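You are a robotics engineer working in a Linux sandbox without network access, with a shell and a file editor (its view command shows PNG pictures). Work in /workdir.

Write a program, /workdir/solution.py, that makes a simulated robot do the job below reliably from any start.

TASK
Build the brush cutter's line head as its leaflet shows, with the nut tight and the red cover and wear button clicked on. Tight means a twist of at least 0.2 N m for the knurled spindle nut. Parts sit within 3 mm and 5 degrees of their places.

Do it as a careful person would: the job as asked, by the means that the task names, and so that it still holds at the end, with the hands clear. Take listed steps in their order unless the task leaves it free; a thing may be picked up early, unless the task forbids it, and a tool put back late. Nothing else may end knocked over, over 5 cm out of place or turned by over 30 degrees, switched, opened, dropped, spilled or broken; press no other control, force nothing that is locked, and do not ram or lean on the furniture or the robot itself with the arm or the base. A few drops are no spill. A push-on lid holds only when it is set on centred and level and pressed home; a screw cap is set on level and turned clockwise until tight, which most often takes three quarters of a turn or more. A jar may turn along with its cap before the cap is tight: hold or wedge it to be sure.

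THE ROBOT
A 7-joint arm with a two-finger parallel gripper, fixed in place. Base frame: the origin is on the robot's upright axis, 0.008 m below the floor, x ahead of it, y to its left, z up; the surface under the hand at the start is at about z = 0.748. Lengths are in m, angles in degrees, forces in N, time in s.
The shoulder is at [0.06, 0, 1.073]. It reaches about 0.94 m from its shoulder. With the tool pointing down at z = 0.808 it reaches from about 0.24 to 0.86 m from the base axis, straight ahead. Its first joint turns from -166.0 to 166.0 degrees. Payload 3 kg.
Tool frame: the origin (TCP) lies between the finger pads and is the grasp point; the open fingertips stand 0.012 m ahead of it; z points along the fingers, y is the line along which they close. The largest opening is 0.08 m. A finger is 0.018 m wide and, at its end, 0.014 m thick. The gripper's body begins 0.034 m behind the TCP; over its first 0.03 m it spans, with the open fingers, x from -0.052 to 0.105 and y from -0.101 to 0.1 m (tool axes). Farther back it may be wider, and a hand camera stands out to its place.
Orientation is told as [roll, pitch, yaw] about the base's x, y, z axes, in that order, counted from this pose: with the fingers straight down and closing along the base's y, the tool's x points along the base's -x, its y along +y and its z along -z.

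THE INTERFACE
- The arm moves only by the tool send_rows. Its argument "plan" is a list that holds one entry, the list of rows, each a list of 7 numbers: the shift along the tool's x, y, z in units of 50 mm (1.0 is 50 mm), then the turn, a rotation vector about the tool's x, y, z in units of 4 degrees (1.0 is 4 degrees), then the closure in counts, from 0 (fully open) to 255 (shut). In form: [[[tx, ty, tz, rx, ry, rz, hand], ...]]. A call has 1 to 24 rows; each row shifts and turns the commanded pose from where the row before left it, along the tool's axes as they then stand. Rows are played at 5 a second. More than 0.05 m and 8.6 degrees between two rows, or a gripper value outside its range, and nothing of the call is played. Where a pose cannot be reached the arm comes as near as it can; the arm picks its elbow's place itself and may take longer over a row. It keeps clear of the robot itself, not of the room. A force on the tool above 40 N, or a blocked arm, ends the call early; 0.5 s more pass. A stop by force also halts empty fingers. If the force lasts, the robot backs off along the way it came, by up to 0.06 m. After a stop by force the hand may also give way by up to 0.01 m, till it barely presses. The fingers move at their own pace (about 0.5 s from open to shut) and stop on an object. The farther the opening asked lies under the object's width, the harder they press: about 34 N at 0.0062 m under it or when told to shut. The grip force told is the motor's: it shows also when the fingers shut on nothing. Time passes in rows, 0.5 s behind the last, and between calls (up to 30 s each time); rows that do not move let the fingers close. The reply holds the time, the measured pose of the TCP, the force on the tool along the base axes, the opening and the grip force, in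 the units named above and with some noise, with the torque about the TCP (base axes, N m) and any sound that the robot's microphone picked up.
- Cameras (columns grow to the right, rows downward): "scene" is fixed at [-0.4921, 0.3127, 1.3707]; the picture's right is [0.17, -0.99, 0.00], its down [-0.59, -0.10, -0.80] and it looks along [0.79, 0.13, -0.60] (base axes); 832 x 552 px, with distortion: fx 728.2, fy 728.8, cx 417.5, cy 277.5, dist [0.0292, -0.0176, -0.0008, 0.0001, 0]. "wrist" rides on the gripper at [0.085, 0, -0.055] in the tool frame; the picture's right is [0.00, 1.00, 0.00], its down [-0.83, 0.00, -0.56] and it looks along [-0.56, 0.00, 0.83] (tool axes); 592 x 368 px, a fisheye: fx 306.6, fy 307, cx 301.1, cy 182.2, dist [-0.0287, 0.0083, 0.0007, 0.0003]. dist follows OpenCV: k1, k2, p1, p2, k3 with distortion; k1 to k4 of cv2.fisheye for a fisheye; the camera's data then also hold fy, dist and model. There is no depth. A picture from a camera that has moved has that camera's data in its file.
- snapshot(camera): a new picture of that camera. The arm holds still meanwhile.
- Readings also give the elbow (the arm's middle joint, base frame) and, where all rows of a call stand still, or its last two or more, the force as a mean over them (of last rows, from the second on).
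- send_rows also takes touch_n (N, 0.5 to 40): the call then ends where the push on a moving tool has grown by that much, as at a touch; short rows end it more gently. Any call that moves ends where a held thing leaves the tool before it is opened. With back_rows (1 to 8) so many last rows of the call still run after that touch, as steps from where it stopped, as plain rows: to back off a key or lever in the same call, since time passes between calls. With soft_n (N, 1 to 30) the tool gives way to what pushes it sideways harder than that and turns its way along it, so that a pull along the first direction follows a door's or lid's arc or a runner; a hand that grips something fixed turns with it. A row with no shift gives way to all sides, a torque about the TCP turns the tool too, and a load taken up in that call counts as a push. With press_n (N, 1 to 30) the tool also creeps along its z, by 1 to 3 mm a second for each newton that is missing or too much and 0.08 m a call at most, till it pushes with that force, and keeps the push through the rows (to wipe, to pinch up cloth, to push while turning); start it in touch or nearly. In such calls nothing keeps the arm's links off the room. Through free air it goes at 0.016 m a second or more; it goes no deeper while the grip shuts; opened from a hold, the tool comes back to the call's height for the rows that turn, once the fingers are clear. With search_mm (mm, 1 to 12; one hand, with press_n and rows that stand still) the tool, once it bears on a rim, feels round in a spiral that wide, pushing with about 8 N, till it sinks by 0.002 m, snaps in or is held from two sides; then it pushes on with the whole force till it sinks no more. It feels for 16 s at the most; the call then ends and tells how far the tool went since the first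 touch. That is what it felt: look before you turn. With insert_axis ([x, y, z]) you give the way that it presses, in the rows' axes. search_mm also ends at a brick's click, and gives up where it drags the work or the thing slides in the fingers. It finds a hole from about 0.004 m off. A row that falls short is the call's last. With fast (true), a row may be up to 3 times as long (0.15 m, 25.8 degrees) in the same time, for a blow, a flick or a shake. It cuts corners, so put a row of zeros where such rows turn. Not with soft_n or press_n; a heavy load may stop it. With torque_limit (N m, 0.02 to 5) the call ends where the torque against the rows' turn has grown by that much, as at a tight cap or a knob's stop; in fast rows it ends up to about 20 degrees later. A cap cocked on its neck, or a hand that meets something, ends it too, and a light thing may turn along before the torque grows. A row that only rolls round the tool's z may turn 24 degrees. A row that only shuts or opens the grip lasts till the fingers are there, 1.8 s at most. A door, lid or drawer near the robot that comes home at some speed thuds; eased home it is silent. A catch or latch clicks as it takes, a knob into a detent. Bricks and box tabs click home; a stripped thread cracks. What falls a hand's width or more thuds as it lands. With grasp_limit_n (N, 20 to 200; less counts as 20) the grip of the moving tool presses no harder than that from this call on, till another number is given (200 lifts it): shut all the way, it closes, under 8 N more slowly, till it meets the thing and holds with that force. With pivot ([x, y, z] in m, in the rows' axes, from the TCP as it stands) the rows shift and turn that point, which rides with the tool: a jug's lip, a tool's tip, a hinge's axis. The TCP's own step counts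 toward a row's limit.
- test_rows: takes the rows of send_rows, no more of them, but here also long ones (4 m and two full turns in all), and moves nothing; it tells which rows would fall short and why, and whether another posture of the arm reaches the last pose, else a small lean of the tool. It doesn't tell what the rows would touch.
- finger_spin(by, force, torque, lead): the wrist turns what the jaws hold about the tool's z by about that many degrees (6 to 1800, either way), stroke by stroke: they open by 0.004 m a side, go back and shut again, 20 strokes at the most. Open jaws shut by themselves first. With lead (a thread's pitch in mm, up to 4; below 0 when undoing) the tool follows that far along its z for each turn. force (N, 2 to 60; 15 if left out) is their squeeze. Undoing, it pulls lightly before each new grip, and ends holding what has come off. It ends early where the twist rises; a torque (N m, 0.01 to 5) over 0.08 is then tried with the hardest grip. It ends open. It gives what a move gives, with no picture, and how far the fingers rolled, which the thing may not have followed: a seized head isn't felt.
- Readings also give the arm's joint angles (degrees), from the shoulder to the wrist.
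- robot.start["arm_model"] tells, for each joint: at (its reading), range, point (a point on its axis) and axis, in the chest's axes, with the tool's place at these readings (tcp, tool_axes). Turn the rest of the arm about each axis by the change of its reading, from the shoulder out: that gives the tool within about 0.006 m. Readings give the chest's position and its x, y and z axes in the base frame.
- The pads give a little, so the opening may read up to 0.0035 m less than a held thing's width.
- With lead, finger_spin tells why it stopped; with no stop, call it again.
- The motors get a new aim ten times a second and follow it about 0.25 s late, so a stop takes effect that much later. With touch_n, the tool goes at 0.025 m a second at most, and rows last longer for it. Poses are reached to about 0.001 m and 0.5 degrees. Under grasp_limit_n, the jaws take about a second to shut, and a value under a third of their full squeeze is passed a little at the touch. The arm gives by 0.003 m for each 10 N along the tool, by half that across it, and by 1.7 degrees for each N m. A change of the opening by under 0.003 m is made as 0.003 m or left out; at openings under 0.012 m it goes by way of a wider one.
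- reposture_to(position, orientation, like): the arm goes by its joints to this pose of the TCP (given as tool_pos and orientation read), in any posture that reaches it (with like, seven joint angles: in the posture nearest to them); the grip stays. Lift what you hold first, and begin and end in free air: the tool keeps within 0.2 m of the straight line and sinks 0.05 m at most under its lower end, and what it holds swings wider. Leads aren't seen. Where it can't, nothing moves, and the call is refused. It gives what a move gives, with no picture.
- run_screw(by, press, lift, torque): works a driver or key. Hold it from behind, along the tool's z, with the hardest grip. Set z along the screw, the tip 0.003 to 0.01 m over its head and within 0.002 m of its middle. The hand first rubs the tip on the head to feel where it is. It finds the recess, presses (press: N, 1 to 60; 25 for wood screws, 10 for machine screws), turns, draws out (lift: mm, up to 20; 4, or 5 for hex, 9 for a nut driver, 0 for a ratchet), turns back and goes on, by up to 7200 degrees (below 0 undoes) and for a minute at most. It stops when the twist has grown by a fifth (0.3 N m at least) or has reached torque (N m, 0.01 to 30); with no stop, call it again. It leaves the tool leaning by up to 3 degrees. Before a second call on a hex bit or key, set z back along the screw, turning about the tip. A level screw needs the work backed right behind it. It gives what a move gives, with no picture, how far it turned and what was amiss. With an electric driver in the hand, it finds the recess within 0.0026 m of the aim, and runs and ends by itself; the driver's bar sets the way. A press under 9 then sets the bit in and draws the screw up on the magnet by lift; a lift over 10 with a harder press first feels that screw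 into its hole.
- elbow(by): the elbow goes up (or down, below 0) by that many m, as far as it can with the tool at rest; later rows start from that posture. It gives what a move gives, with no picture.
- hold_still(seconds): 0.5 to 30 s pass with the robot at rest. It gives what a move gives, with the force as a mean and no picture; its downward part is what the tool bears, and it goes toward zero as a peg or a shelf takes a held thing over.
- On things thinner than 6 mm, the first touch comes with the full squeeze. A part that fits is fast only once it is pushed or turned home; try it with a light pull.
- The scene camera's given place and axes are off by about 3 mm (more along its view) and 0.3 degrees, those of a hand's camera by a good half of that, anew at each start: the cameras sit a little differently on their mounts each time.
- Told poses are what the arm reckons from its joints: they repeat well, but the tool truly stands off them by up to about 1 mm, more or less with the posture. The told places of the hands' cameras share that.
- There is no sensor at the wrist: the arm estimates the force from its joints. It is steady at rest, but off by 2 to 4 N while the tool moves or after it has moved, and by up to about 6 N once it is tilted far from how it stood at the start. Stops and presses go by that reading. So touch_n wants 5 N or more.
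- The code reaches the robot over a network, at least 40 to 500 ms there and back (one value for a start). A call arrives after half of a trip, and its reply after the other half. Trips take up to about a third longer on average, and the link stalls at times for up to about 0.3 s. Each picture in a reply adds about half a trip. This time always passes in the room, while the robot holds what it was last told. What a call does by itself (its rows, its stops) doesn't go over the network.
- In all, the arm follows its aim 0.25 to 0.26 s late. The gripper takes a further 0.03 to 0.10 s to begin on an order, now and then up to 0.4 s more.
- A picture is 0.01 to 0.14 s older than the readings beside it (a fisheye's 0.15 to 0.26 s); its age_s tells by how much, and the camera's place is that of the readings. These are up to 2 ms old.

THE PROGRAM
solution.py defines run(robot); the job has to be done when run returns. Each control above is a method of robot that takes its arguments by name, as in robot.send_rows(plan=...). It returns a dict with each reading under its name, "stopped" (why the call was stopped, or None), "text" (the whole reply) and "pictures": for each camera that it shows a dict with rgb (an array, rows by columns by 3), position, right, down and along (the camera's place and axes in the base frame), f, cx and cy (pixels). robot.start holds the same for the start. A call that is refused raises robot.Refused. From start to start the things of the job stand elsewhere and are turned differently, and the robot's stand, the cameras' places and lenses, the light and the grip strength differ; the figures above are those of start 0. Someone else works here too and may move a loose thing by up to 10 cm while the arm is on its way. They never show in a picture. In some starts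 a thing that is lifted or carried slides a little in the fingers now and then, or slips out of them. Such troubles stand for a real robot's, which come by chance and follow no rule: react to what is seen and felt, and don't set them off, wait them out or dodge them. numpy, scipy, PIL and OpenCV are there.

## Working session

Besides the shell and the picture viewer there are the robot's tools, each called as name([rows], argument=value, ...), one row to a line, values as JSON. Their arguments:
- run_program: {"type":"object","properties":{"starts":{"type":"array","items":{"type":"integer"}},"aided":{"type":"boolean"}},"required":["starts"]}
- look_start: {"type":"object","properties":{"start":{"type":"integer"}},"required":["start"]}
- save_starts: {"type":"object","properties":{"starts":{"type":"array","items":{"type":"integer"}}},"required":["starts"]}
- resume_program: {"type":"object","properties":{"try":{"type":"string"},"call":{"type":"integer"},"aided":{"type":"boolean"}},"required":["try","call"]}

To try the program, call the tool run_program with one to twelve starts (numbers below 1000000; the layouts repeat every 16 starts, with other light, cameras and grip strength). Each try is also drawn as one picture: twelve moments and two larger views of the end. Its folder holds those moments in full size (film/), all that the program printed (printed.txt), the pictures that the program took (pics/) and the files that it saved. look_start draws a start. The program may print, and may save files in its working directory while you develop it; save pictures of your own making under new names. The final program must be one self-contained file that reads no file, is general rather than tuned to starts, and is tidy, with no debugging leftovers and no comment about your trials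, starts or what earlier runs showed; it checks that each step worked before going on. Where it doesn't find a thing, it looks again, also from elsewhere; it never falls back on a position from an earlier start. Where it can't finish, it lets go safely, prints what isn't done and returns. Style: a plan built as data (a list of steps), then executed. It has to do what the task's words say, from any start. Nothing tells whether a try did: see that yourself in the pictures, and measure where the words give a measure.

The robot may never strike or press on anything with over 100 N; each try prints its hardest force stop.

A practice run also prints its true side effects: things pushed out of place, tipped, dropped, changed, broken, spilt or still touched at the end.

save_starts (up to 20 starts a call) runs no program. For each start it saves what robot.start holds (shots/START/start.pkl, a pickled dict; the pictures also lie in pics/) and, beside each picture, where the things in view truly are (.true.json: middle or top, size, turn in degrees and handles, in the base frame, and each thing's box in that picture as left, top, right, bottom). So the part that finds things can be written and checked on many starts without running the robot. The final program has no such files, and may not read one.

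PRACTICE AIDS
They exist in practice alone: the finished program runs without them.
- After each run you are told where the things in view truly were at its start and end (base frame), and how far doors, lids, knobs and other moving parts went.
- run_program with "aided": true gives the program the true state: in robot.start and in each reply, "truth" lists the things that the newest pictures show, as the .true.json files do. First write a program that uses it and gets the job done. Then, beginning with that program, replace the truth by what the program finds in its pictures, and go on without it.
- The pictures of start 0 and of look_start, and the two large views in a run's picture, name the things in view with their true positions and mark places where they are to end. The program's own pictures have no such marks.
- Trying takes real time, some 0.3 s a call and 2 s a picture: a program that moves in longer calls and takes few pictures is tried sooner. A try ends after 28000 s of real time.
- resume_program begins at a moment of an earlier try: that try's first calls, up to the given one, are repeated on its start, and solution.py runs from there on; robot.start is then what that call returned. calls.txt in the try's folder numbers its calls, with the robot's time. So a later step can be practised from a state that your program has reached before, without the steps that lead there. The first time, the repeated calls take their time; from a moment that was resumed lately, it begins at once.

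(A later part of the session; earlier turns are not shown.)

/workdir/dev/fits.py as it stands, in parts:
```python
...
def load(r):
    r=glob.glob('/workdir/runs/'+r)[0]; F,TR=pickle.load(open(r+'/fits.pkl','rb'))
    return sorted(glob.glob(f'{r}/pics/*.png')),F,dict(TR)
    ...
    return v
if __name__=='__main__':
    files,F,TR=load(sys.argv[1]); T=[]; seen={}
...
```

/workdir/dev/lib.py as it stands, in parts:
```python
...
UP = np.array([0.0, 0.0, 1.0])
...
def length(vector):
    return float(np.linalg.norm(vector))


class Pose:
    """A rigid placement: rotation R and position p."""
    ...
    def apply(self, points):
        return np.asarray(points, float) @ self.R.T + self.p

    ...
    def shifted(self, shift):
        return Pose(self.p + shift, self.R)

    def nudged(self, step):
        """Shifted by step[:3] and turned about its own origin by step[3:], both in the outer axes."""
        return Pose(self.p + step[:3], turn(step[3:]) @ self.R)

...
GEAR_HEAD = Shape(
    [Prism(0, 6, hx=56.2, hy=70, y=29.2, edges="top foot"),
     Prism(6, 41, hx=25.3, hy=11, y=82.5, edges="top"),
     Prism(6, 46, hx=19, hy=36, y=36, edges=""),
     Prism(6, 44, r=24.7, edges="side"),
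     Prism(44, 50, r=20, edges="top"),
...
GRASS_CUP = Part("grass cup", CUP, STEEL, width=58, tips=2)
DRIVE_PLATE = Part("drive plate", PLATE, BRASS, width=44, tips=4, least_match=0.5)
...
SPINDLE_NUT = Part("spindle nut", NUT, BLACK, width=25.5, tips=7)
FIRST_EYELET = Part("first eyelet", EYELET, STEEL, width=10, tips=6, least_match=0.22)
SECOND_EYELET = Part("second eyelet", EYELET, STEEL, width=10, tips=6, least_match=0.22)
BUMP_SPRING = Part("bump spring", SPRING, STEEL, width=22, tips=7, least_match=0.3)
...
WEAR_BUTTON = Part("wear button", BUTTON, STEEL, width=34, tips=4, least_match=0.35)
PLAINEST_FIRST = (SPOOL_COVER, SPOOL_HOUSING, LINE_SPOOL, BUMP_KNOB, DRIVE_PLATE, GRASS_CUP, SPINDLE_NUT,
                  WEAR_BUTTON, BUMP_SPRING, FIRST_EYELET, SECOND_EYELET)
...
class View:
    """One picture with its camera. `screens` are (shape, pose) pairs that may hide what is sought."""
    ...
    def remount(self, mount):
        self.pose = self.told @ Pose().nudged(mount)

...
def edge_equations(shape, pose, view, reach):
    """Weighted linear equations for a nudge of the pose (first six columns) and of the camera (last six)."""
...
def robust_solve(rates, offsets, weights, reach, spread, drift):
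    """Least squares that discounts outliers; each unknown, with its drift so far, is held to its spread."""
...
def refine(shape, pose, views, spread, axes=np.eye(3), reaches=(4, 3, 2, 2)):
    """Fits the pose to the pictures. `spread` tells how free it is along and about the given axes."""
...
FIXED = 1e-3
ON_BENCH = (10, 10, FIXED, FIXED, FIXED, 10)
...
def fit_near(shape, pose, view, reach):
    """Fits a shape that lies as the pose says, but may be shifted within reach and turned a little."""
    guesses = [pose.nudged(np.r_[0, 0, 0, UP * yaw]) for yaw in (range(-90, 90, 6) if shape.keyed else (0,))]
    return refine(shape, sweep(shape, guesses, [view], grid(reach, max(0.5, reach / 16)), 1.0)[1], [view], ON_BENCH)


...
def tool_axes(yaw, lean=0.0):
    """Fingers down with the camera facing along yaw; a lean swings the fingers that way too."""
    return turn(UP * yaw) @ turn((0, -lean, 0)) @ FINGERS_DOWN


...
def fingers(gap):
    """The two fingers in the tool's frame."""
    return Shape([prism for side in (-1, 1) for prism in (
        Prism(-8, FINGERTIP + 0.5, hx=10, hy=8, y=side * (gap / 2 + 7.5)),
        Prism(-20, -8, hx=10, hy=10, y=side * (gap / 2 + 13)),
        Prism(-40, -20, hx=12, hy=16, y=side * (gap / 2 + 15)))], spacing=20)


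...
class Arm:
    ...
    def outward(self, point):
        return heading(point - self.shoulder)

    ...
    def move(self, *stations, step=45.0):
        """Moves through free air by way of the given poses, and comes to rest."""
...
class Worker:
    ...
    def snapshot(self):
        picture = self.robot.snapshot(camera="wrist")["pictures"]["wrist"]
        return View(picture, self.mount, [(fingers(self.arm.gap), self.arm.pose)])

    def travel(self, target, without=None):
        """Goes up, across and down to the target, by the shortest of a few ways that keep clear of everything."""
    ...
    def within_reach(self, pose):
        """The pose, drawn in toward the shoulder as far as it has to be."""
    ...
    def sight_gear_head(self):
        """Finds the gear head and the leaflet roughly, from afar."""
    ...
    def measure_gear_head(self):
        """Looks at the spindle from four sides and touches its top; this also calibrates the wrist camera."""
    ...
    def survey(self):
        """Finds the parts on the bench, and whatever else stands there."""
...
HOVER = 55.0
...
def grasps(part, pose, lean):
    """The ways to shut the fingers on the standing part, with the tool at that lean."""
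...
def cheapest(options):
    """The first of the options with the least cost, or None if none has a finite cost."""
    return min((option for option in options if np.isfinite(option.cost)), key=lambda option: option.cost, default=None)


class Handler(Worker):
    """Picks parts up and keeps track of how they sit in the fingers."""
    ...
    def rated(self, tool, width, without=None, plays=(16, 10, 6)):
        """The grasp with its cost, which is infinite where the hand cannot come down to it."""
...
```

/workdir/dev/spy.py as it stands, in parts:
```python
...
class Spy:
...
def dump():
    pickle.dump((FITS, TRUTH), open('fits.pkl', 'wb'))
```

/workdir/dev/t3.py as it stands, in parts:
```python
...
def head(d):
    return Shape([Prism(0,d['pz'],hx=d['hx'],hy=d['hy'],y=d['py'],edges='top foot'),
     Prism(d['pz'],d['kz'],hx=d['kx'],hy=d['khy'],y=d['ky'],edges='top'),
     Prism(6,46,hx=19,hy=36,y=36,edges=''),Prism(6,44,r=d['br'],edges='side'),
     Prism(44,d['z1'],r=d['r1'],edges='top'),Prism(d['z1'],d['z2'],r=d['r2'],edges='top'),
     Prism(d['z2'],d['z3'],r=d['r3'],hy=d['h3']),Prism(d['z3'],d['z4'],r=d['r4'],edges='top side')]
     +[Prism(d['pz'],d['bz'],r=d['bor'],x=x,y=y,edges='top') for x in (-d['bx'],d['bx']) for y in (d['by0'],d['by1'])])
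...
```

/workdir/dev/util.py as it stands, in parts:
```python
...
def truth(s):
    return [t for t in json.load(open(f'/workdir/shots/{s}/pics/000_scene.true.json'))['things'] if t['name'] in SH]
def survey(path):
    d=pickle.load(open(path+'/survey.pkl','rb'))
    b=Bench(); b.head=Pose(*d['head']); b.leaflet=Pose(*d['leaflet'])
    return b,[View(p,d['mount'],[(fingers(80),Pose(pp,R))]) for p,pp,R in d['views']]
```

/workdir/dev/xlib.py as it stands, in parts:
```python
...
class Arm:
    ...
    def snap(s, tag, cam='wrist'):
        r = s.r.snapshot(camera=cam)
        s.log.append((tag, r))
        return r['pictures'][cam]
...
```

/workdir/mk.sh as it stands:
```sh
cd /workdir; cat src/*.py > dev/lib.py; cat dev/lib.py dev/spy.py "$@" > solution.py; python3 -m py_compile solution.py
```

resume_program(try="009_start0", call=82, aided=true)

```text
start 0: the program ran to its end; ended at 414 s after 24 calls; force stops 0; side effects: none; picture: runs/010_start0/film.png
truly, at the start (base frame, m): grass cup middle [0.238, 0.379, 0.754], turned 17.0 degrees; drive plate middle [-0.03, 0.656, 0.754], turned 68.0 degrees; spool housing middle [0.02, 0.451, 0.766], turned 132.0 degrees; line eyelet middle [0.388, 0.59, 0.758], turned 94.0 degrees; line eyelet middle [0.095, 0.751, 0.758], turned -101.0 degrees; bump spring middle [0.432, 0.425, 0.759], turned -51.0 degrees; wound line spool middle [0.355, 0.468, 0.767], turned -177.0 degrees; bump knob middle [0.53, 0.341, 0.762], turned 105.0 degrees; knurled spindle nut middle [0.146, 0.406, 0.759], turned -153.0 degrees; spool cover middle [0.499, 0.515, 0.758], turned -31.0 degrees; wear button middle [0.098, 0.597, 0.756], turned -59.0 degrees
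truly, at the end (base frame, m): spool housing middle [0.241, 0.51, 0.831], turned 172.0 degrees; line eyelet middle [0.388, 0.59, 0.758], turned 94.0 degrees; line eyelet middle [0.095, 0.751, 0.758], turned -101.0 degrees; bump spring middle [0.432, 0.425, 0.759], turned -51.0 degrees; wound line spool middle [0.355, 0.468, 0.767], turned -177.0 degrees; bump knob middle [0.53, 0.341, 0.762], turned 105.0 degrees; knurled spindle nut middle [0.241, 0.51, 0.828], turned -157.0 degrees; spool cover middle [0.499, 0.515, 0.758], turned -31.0 degrees; wear button middle [0.098, 0.597, 0.756], turned -59.0 degrees; line head leaflet middle [0.344, 0.768, 0.881], turned -5.0 degrees; cylinder head middle [0.664, 0.47, 0.762], turned -7.0 degrees; base gasket middle [0.634, 0.343, 0.764], turned -7.0 degrees
['stopped', 'text', 'clock', 'tool_pos', 'orientation', 'force', 'mean force', 'ft_torque', 'finger_gap', 'gripper_force', 'joint angles', 'elbow', 'chest position', 'chest axes', 'fingers rolled', 'strokes', 'truth', 'pictures', 'arm_model']
clock: 362.4
tool_pos: [0.24, 0.5107, 0.8369]
orientation: [0.0, 0.2, 97.2]
force: [1.1, -0.3, 0.9]
mean force: [1.14, -0.39, 0.86]
ft_torque: [0.01, 0.04, 0.13]
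finger_gap: 0.0386
gripper_force: 0.0
joint angles: [59.1, 21.9, 10.9, 128.8, -8.2, 30.1, -20.8]
elbow: [0.1459, 0.174, 1.3358]
chest position: [-0.0001, 0.0001, 1.0732]
chest axes: [[1.0, 0.0, 0.0], [0.0, 1.0, 0.0], [0.0, 0.0, 1.0]]
fingers rolled: 145.0
strokes: 4
stopped: the twist at the wrist rose to the torque asked for
[('spool housing', [0.241, 0.51, 0.831], 172.0), ('knurled spindle nut', [0.241, 0.51, 0.828], -157.0)]
{'name': 'grass cup', 'centre': [0.241, 0.51, 0.804], 'size': [0.058, 0.058, 0.012], 'yaw': 29.0, 'tilt': 0, 'foot_top_z': [0.798, 0.81]}
```

```bash
cd /workdir && cat runs/010*/log.txt | cut -c1-400
```

```text
#1 336s finger_spin by=1800 force=20 torque=0.35 lead=1.25 [240.1, 509.8, 837.1] [0.0, 0.2, 68.4] F [0.4, -0.2, 0.6] Tz 0.05 g 38.9 0 fingers rolled: 409.0 strokes: 8
#2 362s finger_spin by=1800 force=20 torque=0.35 lead=1.25 [240.0, 510.7, 836.9] [0.0, 0.2, 97.2] F [1.1, -0.3, 0.9] Tz 0.13 g 38.6 0 fingers rolled: 145.0 strokes: 4 stopped: the twist at the wrist rose to the torque asked for
#3 393s finger_spin by=360 force=20 torque=0.35 lead=1.25 [240.2, 509.6, 836.0] [0.0, 0.6, 97.4] F [0.2, 0.2, 0.5] Tz 0.25 g 38.9 0 fingers rolled: 360.0 strokes: 4
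#4 394s  plan=3 [239.7, 510.0, 836.5] [0.4, 0.5, 127.9] F [0.8, -0.3, -0.1] Tz -0.17 g 32.8 0
#5 395s  plan=2 [239.8, 509.8, 836.2] [-0.1, 0.7, 123.5] F [1.3, -2.2, 0.2] Tz -0.02 g 32.8 0
#6 396s  plan=2 [239.9, 509.8, 836.2] [0.0, 0.7, 119.3] F [0.4, -1.9, -0.3] Tz 0.19 g 32.8 0
#7 397s  plan=2 [240.3, 509.6, 836.1] [-0.1, 0.7, 115.6] F [0.8, -0.9, -0.2] Tz 0.25 g 32.8 0
#8 398s  plan=1 [240.2, 509.7, 836.2] [0.0, 0.7, 115.7] F [1.0, -0.8, -0.3] Tz 0.19 g 25.2 34
#9 399s  plan=1 [240.2, 509.8, 836.2] [0.0, 0.7, 115.1] F [1.2, -0.8, 0.0] Tz 0.53 g 25.2 34
#10 400s  plan=1 [240.2, 509.7, 836.2] [0.0, 0.4, 114.1] F [2.1, -1.6, 1.5] Tz 0.55 g 25.2 34
#11 401s  plan=1 [240.2, 509.8, 836.2] [0.0, 0.4, 112.9] F [1.6, 0.2, 0.9] Tz 0.26 g 25.2 34
#12 402s  plan=1 [240.1, 509.9, 836.1] [0.0, 0.4, 111.8] F [1.4, -0.8, 1.6] Tz 0.42 g 25.2 34
#13 403s  plan=1 [240.1, 510.0, 836.1] [0.0, 0.4, 110.9] F [1.5, 0.0, 0.6] Tz 0.42 g 25.2 34
#14 404s  plan=1 [240.0, 510.1, 836.1] [0.0, 0.4, 109.8] F [0.4, -0.3, 0.8] Tz 0.25 g 25.2 34
#15 405s  plan=1 [239.9, 510.3, 836.2] [0.0, 0.4, 108.9] F [0.4, -0.7, 0.5] Tz 0.3 g 25.2 34
#16 406s  plan=1 [239.9, 510.4, 836.2] [0.0, 0.4, 107.9] F [0.6, -0.3, 0.4] Tz 0.33 g 24.9 34
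#17 407s  plan=1 [239.9, 510.4, 836.2] [0.0, 0.4, 107.2] F [0.3, -0.8, 0.5] Tz 0.08 g 33.0 0
#18 408s  plan=3 [240.4, 509.8, 836.3] [-0.1, 0.5, 122.3] F [1.9, -0.8, 1.2] Tz -0.02 g 33.0 0
#19 409s  plan=2 [239.9, 510.1, 836.5] [-0.1, 0.5, 118.5] F [0.2, -1.4, 2.6] Tz 0.01 g 33.0 0
#20 410s  plan=1 [240.3, 509.9, 836.3] [0.0, 0.5, 118.6] F [0.4, -1.7, 2.7] Tz -0.02 g 24.9 34
#21 411s  plan=20 torque_limit=0.35 [240.2, 510.1, 836.3] [0.0, 0.5, 117.4] F [0.6, -1.3, 2.2] Tz -0.02 g 24.9 34 stopped in row 3: the torque grew by the amount asked; the commanded pose is now the measured one
#22 412s  plan=3 [240.2, 510.1, 836.3] [0.0, 0.5, 117.7] F [0.4, -2.3, 2.7] Tz 0.28 g 24.9 34
#23 414s  plan=1 [240.1, 510.1, 836.3] [0.0, 0.5, 117.8] F [0.3, -1.8, 2.2] Tz 0.15 g 33.0 0
#24 pic 1
```

```bash
cd /workdir && cat > dev/x6.py <<'E'
def run(robot):
    robot = Spy(robot)
    rows = lambda n, rz, g, **k: robot.send_rows(plan=[[[0, 0, 0, 0, 0, rz / 4, g]] * n], **k)
    def nut(): return [(t['foot_top_z'][0], t['yaw']) for t in robot.snapshot(camera='wrist')['truth'] if t['name'] in ('spool housing', 'knurled spindle nut')]
    for s in range(3):
        rows(10, -24, 150)
        print('free', np.mean([rows(1, 3, 150)['ft_torque'][2] for i in range(10)]).round(2), nut())
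        rows(1, 0, 255)
        for j in range(7):
            R = [rows(1, 3, 255) for i in range(10)]
            print(R[-1]['orientation'][2], np.array([r['ft_torque'][2] for r in R]), np.mean([r['ft_torque'][2] for r in R]).round(2), R[-1]['finger_gap'], nut())
        rows(1, 0, 150)
E
sh mk.sh dev/x6.py
```

```text
(no output)
```

resume_program(try="009_start0", call=82, aided=true)

```text
start 0: the program ran to its end; ended at 507 s after 273 calls; force stops 0; side effects: none; picture: runs/011_start0/film.png
truly, at the start (base frame, m): grass cup middle [0.238, 0.379, 0.754], turned 17.0 degrees; drive plate middle [-0.03, 0.656, 0.754], turned 68.0 degrees; spool housing middle [0.02, 0.451, 0.766], turned 132.0 degrees; line eyelet middle [0.388, 0.59, 0.758], turned 94.0 degrees; line eyelet middle [0.095, 0.751, 0.758], turned -101.0 degrees; bump spring middle [0.432, 0.425, 0.759], turned -51.0 degrees; wound line spool middle [0.355, 0.468, 0.767], turned -177.0 degrees; bump knob middle [0.53, 0.341, 0.762], turned 105.0 degrees; knurled spindle nut middle [0.146, 0.406, 0.759], turned -153.0 degrees; spool cover middle [0.499, 0.515, 0.758], turned -31.0 degrees; wear button middle [0.098, 0.597, 0.756], turned -59.0 degrees
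truly, at the end (base frame, m): spool housing middle [0.241, 0.51, 0.831], turned 170.0 degrees; line eyelet middle [0.388, 0.59, 0.758], turned 94.0 degrees; line eyelet middle [0.095, 0.751, 0.758], turned -101.0 degrees; bump spring middle [0.432, 0.425, 0.759], turned -51.0 degrees; wound line spool middle [0.355, 0.468, 0.767], turned -177.0 degrees; bump knob middle [0.53, 0.341, 0.762], turned 105.0 degrees; knurled spindle nut middle [0.241, 0.51, 0.828], turned -161.0 degrees; spool cover middle [0.499, 0.515, 0.758], turned -31.0 degrees; wear button middle [0.098, 0.597, 0.756], turned -59.0 degrees; line head leaflet middle [0.344, 0.768, 0.881], turned -5.0 degrees; cylinder head middle [0.664, 0.47, 0.762], turned -7.0 degrees; base gasket middle [0.634, 0.343, 0.764], turned -7.0 degrees
free 0.08 [(0.813, 172.0), (0.818, 77.0)]
122.2 [ 0.05 -0.03  0.02  0.    0.1   0.09  0.07  0.02 -0.05  0.01] 0.03 0.0246 [(0.813, 172.0), (0.818, 47.0)]
92.1 [0.1  0.07 0.13 0.06 0.02 0.15 0.17 0.12 0.14 0.07] 0.1 0.0246 [(0.813, 172.0), (0.818, 17.0)]
62.2 [0.09 0.04 0.18 0.13 0.03 0.1  0.08 0.06 0.18 0.01] 0.09 0.0246 [(0.813, 172.0), (0.817, -13.0)]
32.0 [ 0.1   0.05  0.17  0.13  0.07  0.14  0.18  0.22 -0.06  0.04] 0.1 0.0246 [(0.813, 172.0), (0.817, -43.0)]
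1.9 [ 0.07  0.01  0.18  0.14  0.09  0.05 -0.03  0.01 -0.02  0.08] 0.06 0.0246 [(0.813, 172.0), (0.817, -73.0)]
-28.0 [0.12 0.12 0.04 0.   0.09 0.15 0.18 0.2  0.18 0.06] 0.11 0.0246 [(0.813, 172.0), (0.817, -103.0)]
-58.3 [ 0.05  0.08  0.16  0.01  0.06 -0.01  0.07  0.11  0.07  0.2 ] 0.08 0.0246 [(0.813, 172.0), (0.817, -133.0)]
free 0.03 [(0.813, 172.0), (0.817, -133.0)]
122.8 [ 0.14  0.03  0.06 -0.01  0.16  0.39  0.42  0.42  0.46  0.38] 0.25 0.0249 [(0.813, 172.0), (0.817, -156.0)]
92.8 [0.41 0.38 0.29 0.28 0.18 0.15 0.1  0.28 0.31 0.45] 0.28 0.0249 [(0.813, 172.0), (0.817, -156.0)]
62.7 [0.33 0.3  0.2  0.21 0.26 0.08 0.1  0.37 0.43 0.25] 0.25 0.0249 [(0.813, 172.0), (0.817, -157.0)]
32.5 [ 0.32  0.17  0.12  0.33  0.2   0.18 -0.01  0.22  0.64  0.45] 0.26 0.0249 [(0.813, 172.0), (0.817, -157.0)]
2.8 [0.29 0.32 0.19 0.35 0.26 0.11 0.18 0.35 0.39 0.32] 0.28 0.0249 [(0.813, 171.0), (0.817, -158.0)]
-27.2 [0.42 0.27 0.2  0.4  0.24 0.14 0.01 0.33 0.39 0.49] 0.29 0.0246 [(0.813, 171.0), (0.817, -158.0)]
-57.0 [0.41 0.42 0.18 0.27 0.26 0.33 0.12 0.3  0.44 0.63] 0.34 0.0246 [(0.813, 171.0), (0.817, -158.0)]
free 0.06 [(0.813, 171.0), (0.817, -158.0)]
122.6 [0.39 0.17 0.37 0.33 0.23 0.14 0.08 0.25 0.37 0.44] 0.28 0.0246 [(0.813, 171.0), (0.817, -159.0)]
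92.7 [0.43 0.41 0.47 0.33 0.25 0.17 0.16 0.14 0.34 0.41] 0.31 0.0246 [(0.813, 171.0), (0.817, -159.0)]
62.7 [0.38 0.42 0.24 0.23 0.19 0.27 0.24 0.24 0.23 0.31] 0.28 0.0246 [(0.813, 171.0), (0.817, -160.0)]
32.8 [0.46 0.24 0.36 0.25 0.24 0.16 0.06 0.21 0.28 0.54] 0.28 0.0246 [(0.813, 170.0), (0.817, -160.0)]
2.5 [0.63 0.49 0.32 0.4  0.29 0.18 0.24 0.1  0.27 0.33] 0.32 0.0246 [(0.813, 170.0), (0.817, -160.0)]
-27.2 [ 0.57  0.41  0.51  0.19  0.35  0.24  0.03 -0.04  0.18  0.33] 0.28 0.0246 [(0.813, 170.0), (0.817, -161.0)]
-57.2 [0.54 0.36 0.47 0.45 0.12 0.13 0.2  0.03 0.11 0.25] 0.27 0.0246 [(0.813, 170.0), (0.817, -161.0)]
```

```bash
cd /workdir && cat > dev/x4.py <<'E'
def run(robot):
    w = Handler(Spy(robot)); arm, bench = w.arm, w.bench
    S = []; snap = w.snapshot
    def rec():
        S.append(snap()); return S[-1]
    w.snapshot = rec
    pk = lambda V: [(v.picture, v.screens[0][1].p, v.screens[0][1].R) for v in V]
    w.sight_gear_head(); del S[:]
    la = w.look_at
    def look2(*a):
        la(*a); w.robot.hold_still(seconds=0.7); return rec()
    w.look_at = look2
    w.measure_gear_head()
    w.look_at = la
    out = arm.outward(bench.head.p)
    arm.move(arm.aim)
    for aside in (180, 90, 0, -90):
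        arm.move(Pose(bench.head.apply(UP * 78), tool_axes(out + aside))); rec(); w.robot.hold_still(seconds=0.7); rec()
    arm.move(arm.aim.shifted(40 * UP))
    cal = pk(S); del S[:]
    w.survey(); V = list(S); close = {}
    for part in (GRASS_CUP, DRIVE_PLATE, SPINDLE_NUT, FIRST_EYELET, SECOND_EYELET, BUMP_SPRING, WEAR_BUTTON):
        if part in bench.loose:
            g = cheapest(w.rated(g.tool, 60, part, (20,)) for g in grasps(part, bench.loose[part], 0) if g.width == part.width)
            if g:
                del S[:]
                w.travel(w.within_reach(g.tool.shifted(HOVER * UP))); rec(); w.robot.hold_still(seconds=0.7); rec()
                arm.move(g.tool.shifted(UP * 2)); w.robot.hold_still(seconds=0.7); rec(); arm.move(g.tool.shifted(UP * 40))
                close[part.name] = (bench.loose[part].p, bench.loose[part].R, pk(S))
    l = bench.leaflet
    pickle.dump(dict(head=(bench.head.p, bench.head.R), mount=w.mount, leaflet=(l.p, l.R), views=pk(V), cal=cal, close=close), open('survey.pkl', 'wb'))
    dump()
E
sh mk.sh dev/x4.py
```

```text
(no output)
```

run_program(starts=[0,1,2,4,5,6,7,8], aided=true)

```text
start 0: the program ran to its end; ended at 152 s after 96 calls; force stops 0; side effects: none; picture: runs/012_start0/film.png
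truly, at the start (base frame, m): grass cup middle [0.238, 0.379, 0.754], turned 17.0 degrees; drive plate middle [-0.03, 0.656, 0.754], turned 68.0 degrees; spool housing middle [0.02, 0.451, 0.766], turned 132.0 degrees; line eyelet middle [0.388, 0.59, 0.758], turned 94.0 degrees; line eyelet middle [0.095, 0.751, 0.758], turned -101.0 degrees; bump spring middle [0.432, 0.425, 0.759], turned -51.0 degrees; wound line spool middle [0.355, 0.468, 0.767], turned -177.0 degrees; bump knob middle [0.53, 0.341, 0.762], turned 105.0 degrees; knurled spindle nut middle [0.146, 0.406, 0.759], turned -153.0 degrees; spool cover middle [0.499, 0.515, 0.758], turned -31.0 degrees; wear button middle [0.098, 0.597, 0.756], turned -59.0 degrees
truly, at the end (base frame, m): grass cup middle [0.238, 0.379, 0.754], turned 17.0 degrees; drive plate middle [-0.03, 0.656, 0.754], turned 68.0 degrees; spool housing middle [0.02, 0.451, 0.766], turned 132.0 degrees; line eyelet middle [0.388, 0.59, 0.758], turned 94.0 degrees; line eyelet middle [0.095, 0.751, 0.758], turned -101.0 degrees; bump spring middle [0.432, 0.425, 0.759], turned -51.0 degrees; wound line spool middle [0.355, 0.468, 0.767], turned -177.0 degrees; bump knob middle [0.53, 0.341, 0.762], turned 105.0 degrees; knurled spindle nut middle [0.146, 0.406, 0.759], turned -153.0 degrees; spool cover middle [0.499, 0.515, 0.758], turned -31.0 degrees; wear button middle [0.098, 0.597, 0.756], turned -59.0 degrees; line head leaflet middle [0.344, 0.768, 0.881], turned -5.0 degrees

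start 1: the program ran to its end; ended at 150 s after 104 calls; force stops 0; side effects: none; picture: runs/012_start1/film.png
truly, at the start (base frame, m): grass cup middle [0.359, 0.21, 0.749], turned 140.0 degrees; drive plate middle [0.312, 0.525, 0.749], turned 10.0 degrees; spool housing middle [0.448, 0.439, 0.761], turned -27.0 degrees; line eyelet middle [0.38, 0.509, 0.752], turned -26.0 degrees; line eyelet middle [0.474, 0.187, 0.752], turned -139.0 degrees; bump spring middle [0.548, 0.022, 0.753], turned 152.0 degrees; wound line spool middle [0.599, 0.132, 0.762], turned -33.0 degrees; bump knob middle [0.688, 0.033, 0.757], turned 11.0 degrees; knurled spindle nut middle [0.254, 0.298, 0.754], turned 54.0 degrees; spool cover middle [0.775, 0.141, 0.753], turned -144.0 degrees; wear button middle [0.553, 0.407, 0.75], turned -36.0 degrees; line head leaflet middle [0.682, 0.486, 0.875], turned -40.0 degrees
truly, at the end (base frame, m): grass cup middle [0.359, 0.21, 0.749], turned 140.0 degrees; drive plate middle [0.312, 0.525, 0.749], turned 10.0 degrees; spool housing middle [0.448, 0.439, 0.761], turned -27.0 degrees; line eyelet middle [0.38, 0.509, 0.752], turned -26.0 degrees; line eyelet middle [0.474, 0.187, 0.752], turned -139.0 degrees; bump spring middle [0.548, 0.022, 0.753], turned 152.0 degrees; wound line spool middle [0.599, 0.132, 0.762], turned -33.0 degrees; bump knob middle [0.688, 0.033, 0.757], turned 11.0 degrees; knurled spindle nut middle [0.254, 0.298, 0.754], turned 54.0 degrees; spool cover middle [0.775, 0.141, 0.753], turned -144.0 degrees; wear button middle [0.553, 0.407, 0.75], turned -36.0 degrees; cylinder head middle [0.82, 0.003, 0.757], turned -42.0 degrees; base gasket middle [0.723, -0.084,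 0.758], turned -42.0 degrees; cylinder barrel middle [0.897, -0.069, 0.767], turned -42.0 degrees; copper head gasket middle [0.79, -0.144, 0.758], turned -42.0 degrees; yellow nut driver middle [0.904, -0.286, 0.758], turned -42.0 degrees

start 2: the program ran to its end; ended at 150 s after 104 calls; force stops 0; side effects: none; picture: runs/012_start2/film.png
truly, at the start (base frame, m): grass cup middle [0.35, 0.378, 0.743], turned 124.0 degrees; drive plate middle [0.121, 0.699, 0.743], turned 139.0 degrees; spool housing middle [0.049, 0.5, 0.755], turned -21.0 degrees; line eyelet middle [0.167, 0.621, 0.747], turned 43.0 degrees; line eyelet middle [0.158, 0.491, 0.747], turned 3.0 degrees; bump spring middle [0.465, 0.534, 0.748], turned -39.0 degrees; wound line spool middle [0.355, 0.491, 0.756], turned -135.0 degrees; bump knob middle [0.232, 0.489, 0.751], turned 21.0 degrees; knurled spindle nut middle [0.263, 0.415, 0.748], turned -14.0 degrees; spool cover middle [0.62, 0.584, 0.747], turned 160.0 degrees; wear button middle [0.509, 0.467, 0.745], turned 28.0 degrees
truly, at the end (base frame, m): grass cup middle [0.35, 0.378, 0.743], turned 124.0 degrees; drive plate middle [0.121, 0.699, 0.743], turned 139.0 degrees; spool housing middle [0.049, 0.5, 0.755], turned -21.0 degrees; line eyelet middle [0.167, 0.621, 0.747], turned 43.0 degrees; line eyelet middle [0.158, 0.491, 0.747], turned 3.0 degrees; bump spring middle [0.465, 0.534, 0.748], turned -39.0 degrees; wound line spool middle [0.355, 0.491, 0.756], turned -135.0 degrees; bump knob middle [0.232, 0.489, 0.751], turned 21.0 degrees; knurled spindle nut middle [0.263, 0.415, 0.748], turned -14.0 degrees; spool cover middle [0.62, 0.584, 0.747], turned 160.0 degrees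; wear button middle [0.509, 0.467, 0.745], turned 28.0 degrees; base gasket middle [0.735, 0.454, 0.753], turned -1.0 degrees; cylinder head middle [0.751, 0.583, 0.751], turned -1.0 degrees; copper head gasket middle [0.825, 0.453, 0.753], turned -1.0 degrees; line head leaflet middle [0.408, 0.812, 0.87], turned -8.0 degrees; cylinder barrel middle [0.856, 0.579, 0.761], turned -1.0 degrees

start 4: the program ran to its end; ended at 149 s after 104 calls; force stops 0; side effects: none; picture: runs/012_start4/film.png
truly, at the start (base frame, m): grass cup middle [0.487, 0.174, 0.75], turned -179.0 degrees; drive plate middle [0.279, 0.356, 0.749], turned -85.0 degrees; spool housing middle [0.412, 0.446, 0.761], turned -104.0 degrees; line eyelet middle [0.527, 0.474, 0.753], turned -59.0 degrees; line eyelet middle [0.471, 0.551, 0.753], turned 159.0 degrees; bump spring middle [0.426, 0.293, 0.754], turned 97.0 degrees; wound line spool middle [0.613, 0.164, 0.763], turned 66.0 degrees; bump knob middle [0.737, 0.279, 0.757], turned -157.0 degrees; knurled spindle nut middle [0.437, 0.602, 0.755], turned 138.0 degrees; spool cover middle [0.83, 0.17, 0.754], turned -158.0 degrees; wear button middle [0.505, 0.273, 0.751], turned 122.0 degrees
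truly, at the end (base frame, m): grass cup middle [0.487, 0.174, 0.75], turned -179.0 degrees; drive plate middle [0.279, 0.356, 0.749], turned -85.0 degrees; spool housing middle [0.412, 0.446, 0.761], turned -104.0 degrees; line eyelet middle [0.527, 0.474, 0.753], turned -59.0 degrees; line eyelet middle [0.471, 0.551, 0.753], turned 159.0 degrees; bump spring middle [0.426, 0.293, 0.754], turned 97.0 degrees; wound line spool middle [0.613, 0.164, 0.763], turned 66.0 degrees; bump knob middle [0.737, 0.279, 0.757], turned -157.0 degrees; knurled spindle nut middle [0.437, 0.602, 0.755], turned 138.0 degrees; spool cover middle [0.83, 0.17, 0.754], turned -158.0 degrees; wear button middle [0.505, 0.273, 0.751], turned 122.0 degrees; line head leaflet middle [0.784, 0.479, 0.876], turned -42.0 degrees; base gasket middle [0.801, -0.041, 0.759], turned -40.0 degrees

start 5: the program ran to its end; ended at 175 s after 104 calls; force stops 0; side effects: none; picture: runs/012_start5/film.png
truly, at the start (base frame, m): grass cup middle [0.341, 0.344, 0.75], turned 157.0 degrees; drive plate middle [0.5, 0.57, 0.749], turned 41.0 degrees; spool housing middle [0.432, 0.403, 0.761], turned -137.0 degrees; line eyelet middle [0.68, 0.122, 0.753], turned 82.0 degrees; line eyelet middle [0.517, 0.195, 0.753], turned 62.0 degrees; bump spring middle [0.633, -0.025, 0.754], turned 108.0 degrees; wound line spool middle [0.596, 0.148, 0.763], turned -146.0 degrees; bump knob middle [0.443, 0.152, 0.757], turned 146.0 degrees; knurled spindle nut middle [0.455, 0.291, 0.755], turned -145.0 degrees; spool cover middle [0.719, 0.021, 0.754], turned -151.0 degrees; wear button middle [0.662, 0.205, 0.751], turned 73.0 degrees; line head leaflet middle [0.751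, 0.449, 0.876], turned -52.0 degrees
truly, at the end (base frame, m): grass cup middle [0.341, 0.344, 0.75], turned 157.0 degrees; drive plate middle [0.5, 0.57, 0.749], turned 41.0 degrees; spool housing middle [0.432, 0.403, 0.761], turned -137.0 degrees; line eyelet middle [0.68, 0.122, 0.753], turned 82.0 degrees; line eyelet middle [0.517, 0.195, 0.753], turned 62.0 degrees; bump spring middle [0.633, -0.025, 0.754], turned 108.0 degrees; wound line spool middle [0.596, 0.148, 0.763], turned -146.0 degrees; bump knob middle [0.443, 0.152, 0.757], turned 146.0 degrees; knurled spindle nut middle [0.455, 0.291, 0.755], turned -145.0 degrees; spool cover middle [0.719, 0.021, 0.754], turned -151.0 degrees; wear button middle [0.662, 0.205, 0.751], turned 73.0 degrees; line head leaflet middle [0.751, 0.449, 0.876], turned -52.0 degrees; cylinder head middle [0.862, -0.047, 0.757], turned -46.0 degrees; base gasket middle [0.758, -0.126, 0.759], turned -46.0 degrees; cylinder barrel middle [0.933, -0.125, 0.768], turned -46.0 degrees

start 6: the program ran to its end; ended at 143 s after 104 calls; force stops 0; side effects: none; picture: runs/012_start6/film.png
truly, at the start (base frame, m): grass cup middle [0.455, 0.18, 0.737], turned -143.0 degrees; drive plate middle [0.416, 0.334, 0.737], turned -23.0 degrees; spool housing middle [0.481, 0.438, 0.749], turned -162.0 degrees; line eyelet middle [0.752, 0.313, 0.741], turned -114.0 degrees; line eyelet middle [0.312, 0.395, 0.741], turned -73.0 degrees; bump spring middle [0.524, 0.145, 0.742], turned 103.0 degrees; wound line spool middle [0.747, 0.166, 0.75], turned 137.0 degrees; bump knob middle [0.568, 0.094, 0.745], turned -38.0 degrees; knurled spindle nut middle [0.568, 0.376, 0.742], turned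 -171.0 degrees; spool cover middle [0.78, 0.024, 0.741], turned -149.0 degrees; wear button middle [0.498, 0.261, 0.739], turned -36.0 degrees
truly, at the end (base frame, m): grass cup middle [0.455, 0.18, 0.737], turned -143.0 degrees; drive plate middle [0.416, 0.334, 0.737], turned -23.0 degrees; spool housing middle [0.481, 0.438, 0.749], turned -162.0 degrees; line eyelet middle [0.752, 0.313, 0.741], turned -114.0 degrees; line eyelet middle [0.312, 0.395, 0.741], turned -73.0 degrees; bump spring middle [0.524, 0.145, 0.742], turned 103.0 degrees; wound line spool middle [0.747, 0.166, 0.75], turned 137.0 degrees; bump knob middle [0.568, 0.094, 0.745], turned -38.0 degrees; knurled spindle nut middle [0.568, 0.376, 0.742], turned -171.0 degrees; spool cover middle [0.78, 0.024, 0.741], turned -149.0 degrees; wear button middle [0.498, 0.261, 0.739], turned -36.0 degrees; line head leaflet middle [0.797, 0.476, 0.864], turned -55.0 degrees

start 7: the program ran to its end; ended at 165 s after 113 calls; force stops 0; side effects: none; picture: runs/012_start7/film.png
truly, at the start (base frame, m): grass cup middle [0.236, 0.441, 0.737], turned -87.0 degrees; drive plate middle [0.408, 0.353, 0.737], turned 54.0 degrees; spool housing middle [0.392, 0.535, 0.749], turned -57.0 degrees; line eyelet middle [0.286, 0.49, 0.74], turned 169.0 degrees; line eyelet middle [0.572, 0.274, 0.74], turned -164.0 degrees; bump spring middle [0.445, 0.428, 0.741], turned -139.0 degrees; wound line spool middle [0.686, 0.169, 0.75], turned 161.0 degrees; bump knob middle [0.654, 0.293, 0.745], turned -34.0 degrees; knurled spindle nut middle [0.479, 0.596, 0.742], turned -113.0 degrees; spool cover middle [0.792, 0.235, 0.741], turned -30.0 degrees; wear button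 middle [0.703, 0.374, 0.738], turned 103.0 degrees
truly, at the end (base frame, m): grass cup middle [0.236, 0.441, 0.737], turned -87.0 degrees; drive plate middle [0.408, 0.353, 0.737], turned 54.0 degrees; spool housing middle [0.392, 0.535, 0.749], turned -57.0 degrees; line eyelet middle [0.286, 0.49, 0.74], turned 169.0 degrees; line eyelet middle [0.572, 0.274, 0.74], turned -164.0 degrees; bump spring middle [0.445, 0.428, 0.741], turned -139.0 degrees; wound line spool middle [0.686, 0.169, 0.75], turned 161.0 degrees; bump knob middle [0.654, 0.293, 0.745], turned -34.0 degrees; knurled spindle nut middle [0.479, 0.596, 0.742], turned -113.0 degrees; spool cover middle [0.792, 0.235, 0.741], turned -30.0 degrees; wear button middle [0.703, 0.374, 0.738], turned 103.0 degrees; line head leaflet middle [0.726, 0.58, 0.863], turned -39.0 degrees; cylinder head middle [0.887, 0.125, 0.745], turned -40.0 degrees; base gasket middle [0.793, 0.034, 0.746], turned -40.0 degrees; cylinder barrel middle [0.966, 0.055, 0.755], turned -40.0 degrees

start 8: the program ran to its end; ended at 161 s after 105 calls; force stops 0; side effects: none; picture: runs/012_start8/film.png
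truly, at the start (base frame, m): grass cup middle [0.096, 0.552, 0.738], turned -94.0 degrees; drive plate middle [0.007, 0.37, 0.738], turned 83.0 degrees; spool housing middle [0.12, 0.428, 0.75], turned -5.0 degrees; line eyelet middle [0.344, 0.658, 0.742], turned 19.0 degrees; line eyelet middle [0.016, 0.629, 0.742], turned 66.0 degrees; bump spring middle [0.412, 0.6, 0.743], turned 53.0 degrees; wound line spool middle [0.513, 0.353, 0.751], turned -54.0 degrees; bump knob middle [0.202, 0.58, 0.746], turned 86.0 degrees; knurled spindle nut middle [0.478, 0.569, 0.743], turned -117.0 degrees; spool cover middle [0.353, 0.386, 0.742], turned -170.0 degrees; wear button middle [0.472, 0.452, 0.74], turned 95.0 degrees; line head leaflet middle [0.357, 0.797, 0.865], turned -10.0 degrees
truly, at the end (base frame, m): drive plate middle [0.007, 0.37, 0.738], turned 83.0 degrees; spool housing middle [0.12, 0.428, 0.75], turned -5.0 degrees; line eyelet middle [0.344, 0.658, 0.742], turned 19.0 degrees; bump spring middle [0.412, 0.6, 0.743], turned 53.0 degrees; wound line spool middle [0.513, 0.353, 0.751], turned -54.0 degrees; knurled spindle nut middle [0.478, 0.569, 0.743], turned -117.0 degrees; spool cover middle [0.353, 0.386, 0.742], turned -170.0 degrees; wear button middle [0.472, 0.452, 0.74], turned 95.0 degrees; base gasket middle [0.703, 0.365, 0.748], turned -5.0 degrees; cylinder head middle [0.729, 0.493, 0.746], turned -5.0 degrees; copper head gasket middle [0.793, 0.357, 0.748], turned -5.0 degrees; line head leaflet middle [0.357, 0.797, 0.865], turned -10.0 degrees; cylinder barrel middle [0.833, 0.481, 0.756], turned -5.0 degrees
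```

```bash
cd /workdir && cat > dev/t10.py <<'E'
from util import *
PARTS={p.name:p for p in PLAINEST_FIRST}
mk=lambda L,m:[View(p,m,[(fingers(80),Pose(pp,R))]) for p,pp,R in L]
def cal(views,head,mount,rs,reaches=(4,3,2,2,2,2)):
    spread=(10,10,FIXED,FIXED,FIXED,5,1,1,1.5,rs,rs,rs)
    for reach in reaches:
        for v in views: v.remount(mount)
        rates, offsets, weights = (np.concatenate(c) for c in zip(*(edge_equations(GEAR_HEAD, head, v, reach) for v in views)))
        step = robust_solve(rates, offsets, weights, reach, spread, np.r_[np.zeros(6), mount])
        head, mount = head.nudged(step[:6]), mount + step[6:]
    return head,mount
if __name__=='__main__':
  for path in sys.argv[1:]:
    s=int(path.split('start')[1]); d=pickle.load(open(path+'/survey.pkl','rb')); head=Pose(*d['head']); m=d['mount']
    C=mk(d['cal'],m); T=truth(s)
    print(path, 'found',len(d['close']), 'early-late', np.array([((refine(GEAR_HEAD,head,[a],ON_BENCH).p-refine(GEAR_HEAD,head,[b],ON_BENCH).p)@a.screens[0][1].R)[0] for a,b in zip(C[0::2],C[1::2])]))
    for name,V,rs in (('old',C[1:10:2],.04),('all',C[1::2],.04),('all loose',C[1::2],.2)):
        h,mm=cal(V,head,m,rs); o=[];e=[];el=[]
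        for k,(p,R,L) in d['close'].items():
            W=mk(L,mm); sh=PARTS[k].shape; t=W[0].screens[0][1].R
            b=fit_near(sh,Pose(p,R),W[1],8); c=refine(sh,b,[W[2]],ON_BENCH); o.append(((c.p-b.p)@t)[:2])
            tr=min((np.array(x['centre'])*1000 for x in T),key=lambda x:length(x-p)); e.append(((b.p-tr)@t)[:2])
            if name=='old': el.append(((refine(sh,b,[W[0]],ON_BENCH).p-b.p)@t)[0])
        print('  %-9s'%name,mm,'dx',np.array(o)[:,0].round(1),'dy %.2f'%np.median(np.array(o)[:,1]),'vs truth',np.median(e,axis=0))
        if el: print('    early-late',np.array(el))
E
python3 dev/t10.py runs/012*
```

```text
runs/012_start0 found 5 early-late [ 0.02  0.02 -0.02 -0.01  0.23  0.03  0.06  0.06 -0.16]
  old       [-1.15  2.27 -2.5  -0.02  0.05  0.02] dx [-1.1 -0.7 -1.  -0.7 -0.7] dy 0.26 vs truth [-0.18  0.77]
    early-late [-0.05  0.03 -0.03  0.16  0.02]
  all       [-1.29  1.88 -2.29 -0.09  0.07  0.04] dx [-1.  -0.6 -0.9 -0.5 -0.5] dy 0.21 vs truth [0.07 0.68]
  all loose [-1.47  1.63 -2.31 -0.17  0.13  0.02] dx [-0.9 -0.5 -0.8 -0.4 -0.4] dy 0.15 vs truth [0.12 0.66]
runs/012_start1 found 6 early-late [-0.09  0.06  0.01 -0.02 -0.13  0.   -0.03 -0.13  0.14]
  old       [ 0.07 -0.55 -1.03 -0.04 -0.08 -0.01] dx [-0.1 -0.6 -0.6  0.2 -0.8 -0. ] dy -0.23 vs truth [-0.35 -1.42]
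    early-late [ 0.07  0.   -0.16 -0.18 -0.32 -0.51]
  all       [ 0.25 -0.79 -0.5  -0.05 -0.1  -0.03] dx [-0.1 -0.6 -0.4 -1.  -0.6 -0.2] dy -0.25 vs truth [-0.07 -1.29]
  all loose [ 1.81 -1.29 -0.54 -0.23 -0.62  0.26] dx [ 0.1 -0.4 -0.2 -0.7 -0.6 -0. ] dy -0.04 vs truth [-0.   -1.08]
runs/012_start2 found 6 early-late [ 0.09  0.25  0.16 -0.05  0.06 -0.11  0.06 -0.    0.1 ]
  old       [-1.14  0.02 -0.97  0.05  0.07  0.01] dx [-0.4 -0.4 -0.8 -0.7 -0.5 -0.3] dy 0.11 vs truth [-0.09  0.59]
    early-late [ 0.03  0.18  0.42  0.01 -0.12  0.  ]
  all       [-1.49 -0.05 -0.87  0.05  0.14  0.07] dx [-0.3 -0.4 -0.8 -0.6 -0.5 -0.3] dy 0.02 vs truth [-0.   0.4]
  all loose [-1.72  0.11 -0.84  0.1   0.2   0.19] dx [-0.4 -0.4 -0.8 -0.6 -0.4 -0.3] dy -0.10 vs truth [-0.07  0.31]
runs/012_start4 found 6 early-late [-0.01 -0.05 -0.26  0.02  0.09  0.13 -0.04 -0.06 -0.06]
  old       [-0.07  1.78 -0.61 -0.05 -0.04 -0.  ] dx [-0.9 -1.4 -0.8 -0.5  0.1 -1. ] dy 0.05 vs truth [-0.12 -0.51]
    early-late [-0.04 -0.16  0.01  0.09 -0.16  0.03]
  all       [-0.09  1.26 -0.38 -0.13 -0.03 -0.  ] dx [-0.8 -1.3 -0.7 -0.2  0.  -0.8] dy 0.04 vs truth [ 0.29 -0.5 ]
  all loose [ 0.12  0.72 -0.42 -0.31 -0.11  0.09] dx [-0.7 -1.1 -0.5 -0.   0.2 -0.6] dy 0.05 vs truth [ 0.42 -0.49]
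runs/012_start5 found 6 early-late [-0.04 -0.05  0.01 -0.06  0.06 -0.02  0.    0.09 -0.09]
  old       [-1.83  1.8   2.39 -0.03  0.01 -0.01] dx [-0.5 -1.  -0.7 -0.6 -0.2 -0.9] dy 0.08 vs truth [-0.27 -0.43]
    early-late [ 0.    0.09  0.02 -0.09  0.1   0.03]
  all       [-1.8   1.51  2.8  -0.07  0.01 -0.01] dx [-0.3 -0.8 -0.4 -0.2 -0.4 -0.7] dy 0.14 vs truth [-0.05 -0.39]
  all loose [-1.98  1.19  2.73 -0.17  0.07 -0.1 ] dx [-0.2 -0.7 -0.4 -0.1 -0.4 -0.6] dy 0.13 vs truth [ 0.04 -0.4 ]
runs/012_start6 found 6 early-late [ 0.   -0.13 -0.06  0.02  0.25  0.05 -0.09  0.09  0.19]
  old       [-1.   -0.58 -4.05 -0.02 -0.01 -0.  ] dx [-0.5 -0.8 -0.7 -1.1 -0.6 -1.1] dy 0.18 vs truth [ 0.02 -0.64]
    early-late [-0.11  0.11  0.29 -0.19  0.07 -0.05]
  all       [-1.1  -1.19 -3.84 -0.13  0.02  0.02] dx [-0.3 -0.6 -0.5 -0.8 -0.5 -0.9] dy 0.14 vs truth [ 0.4  -0.65]
  all loose [-0.98 -1.79 -3.85 -0.31 -0.03  0.14] dx [-0.1 -0.4 -0.3 -0.6 -0.3 -0.7] dy 0.11 vs truth [ 0.59 -0.67]
runs/012_start7 found 7 early-late [ 0.14 -0.04 -0.19 -0.06  0.27 -0.03  0.09  0.06  0.13]
  old       [-2.17 -0.03  0.    0.01 -0.06  0.  ] dx [-0.8 -0.9 -1.  -0.9 -0.2  0.  -0.8] dy 0.10 vs truth [-0.08 -1.19]
    early-late [-0.05 -0.6  -0.13  0.06 -0.1  -0.34 -0.13]
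  all       [-2.37 -0.62  0.06 -0.07 -0.01  0.03] dx [-0.6 -0.9 -0.9 -0.6  0.1  0.2 -0.6] dy 0.06 vs truth [ 0.39 -1.27]
  all loose [-2.13 -0.78  0.05 -0.13 -0.1   0.2 ] dx [-0.5 -0.8 -0.9 -0.6  0.1  0.3 -0.5] dy 0.04 vs truth [ 0.41 -1.29]
runs/012_start8 found 6 early-late [-0.06 -0.03  0.05  0.04 -0.01  0.03  0.16  0.05 -0.23]
  old       [-0.72  1.   -3.95  0.01  0.04  0.02] dx [-0.6 -0.8 -1.   0.9 -0.8 -0.8] dy 0.05 vs truth [-0.01  0.3 ]
    early-late [-0.04 -0.07 -0.2   0.14 -0.39  0.  ]
  all       [-1.01  0.79 -3.92 -0.01  0.1   0.08] dx [-0.6 -0.8 -1.   1.  -0.7 -0.7] dy -0.01 vs truth [0.16 0.16]
  all loose [-1.03  0.83 -3.85 -0.01  0.1   0.27] dx [-0.5 -0.8 -1.   1.  -0.6 -0.7] dy -0.11 vs truth [0.11 0.11]
```

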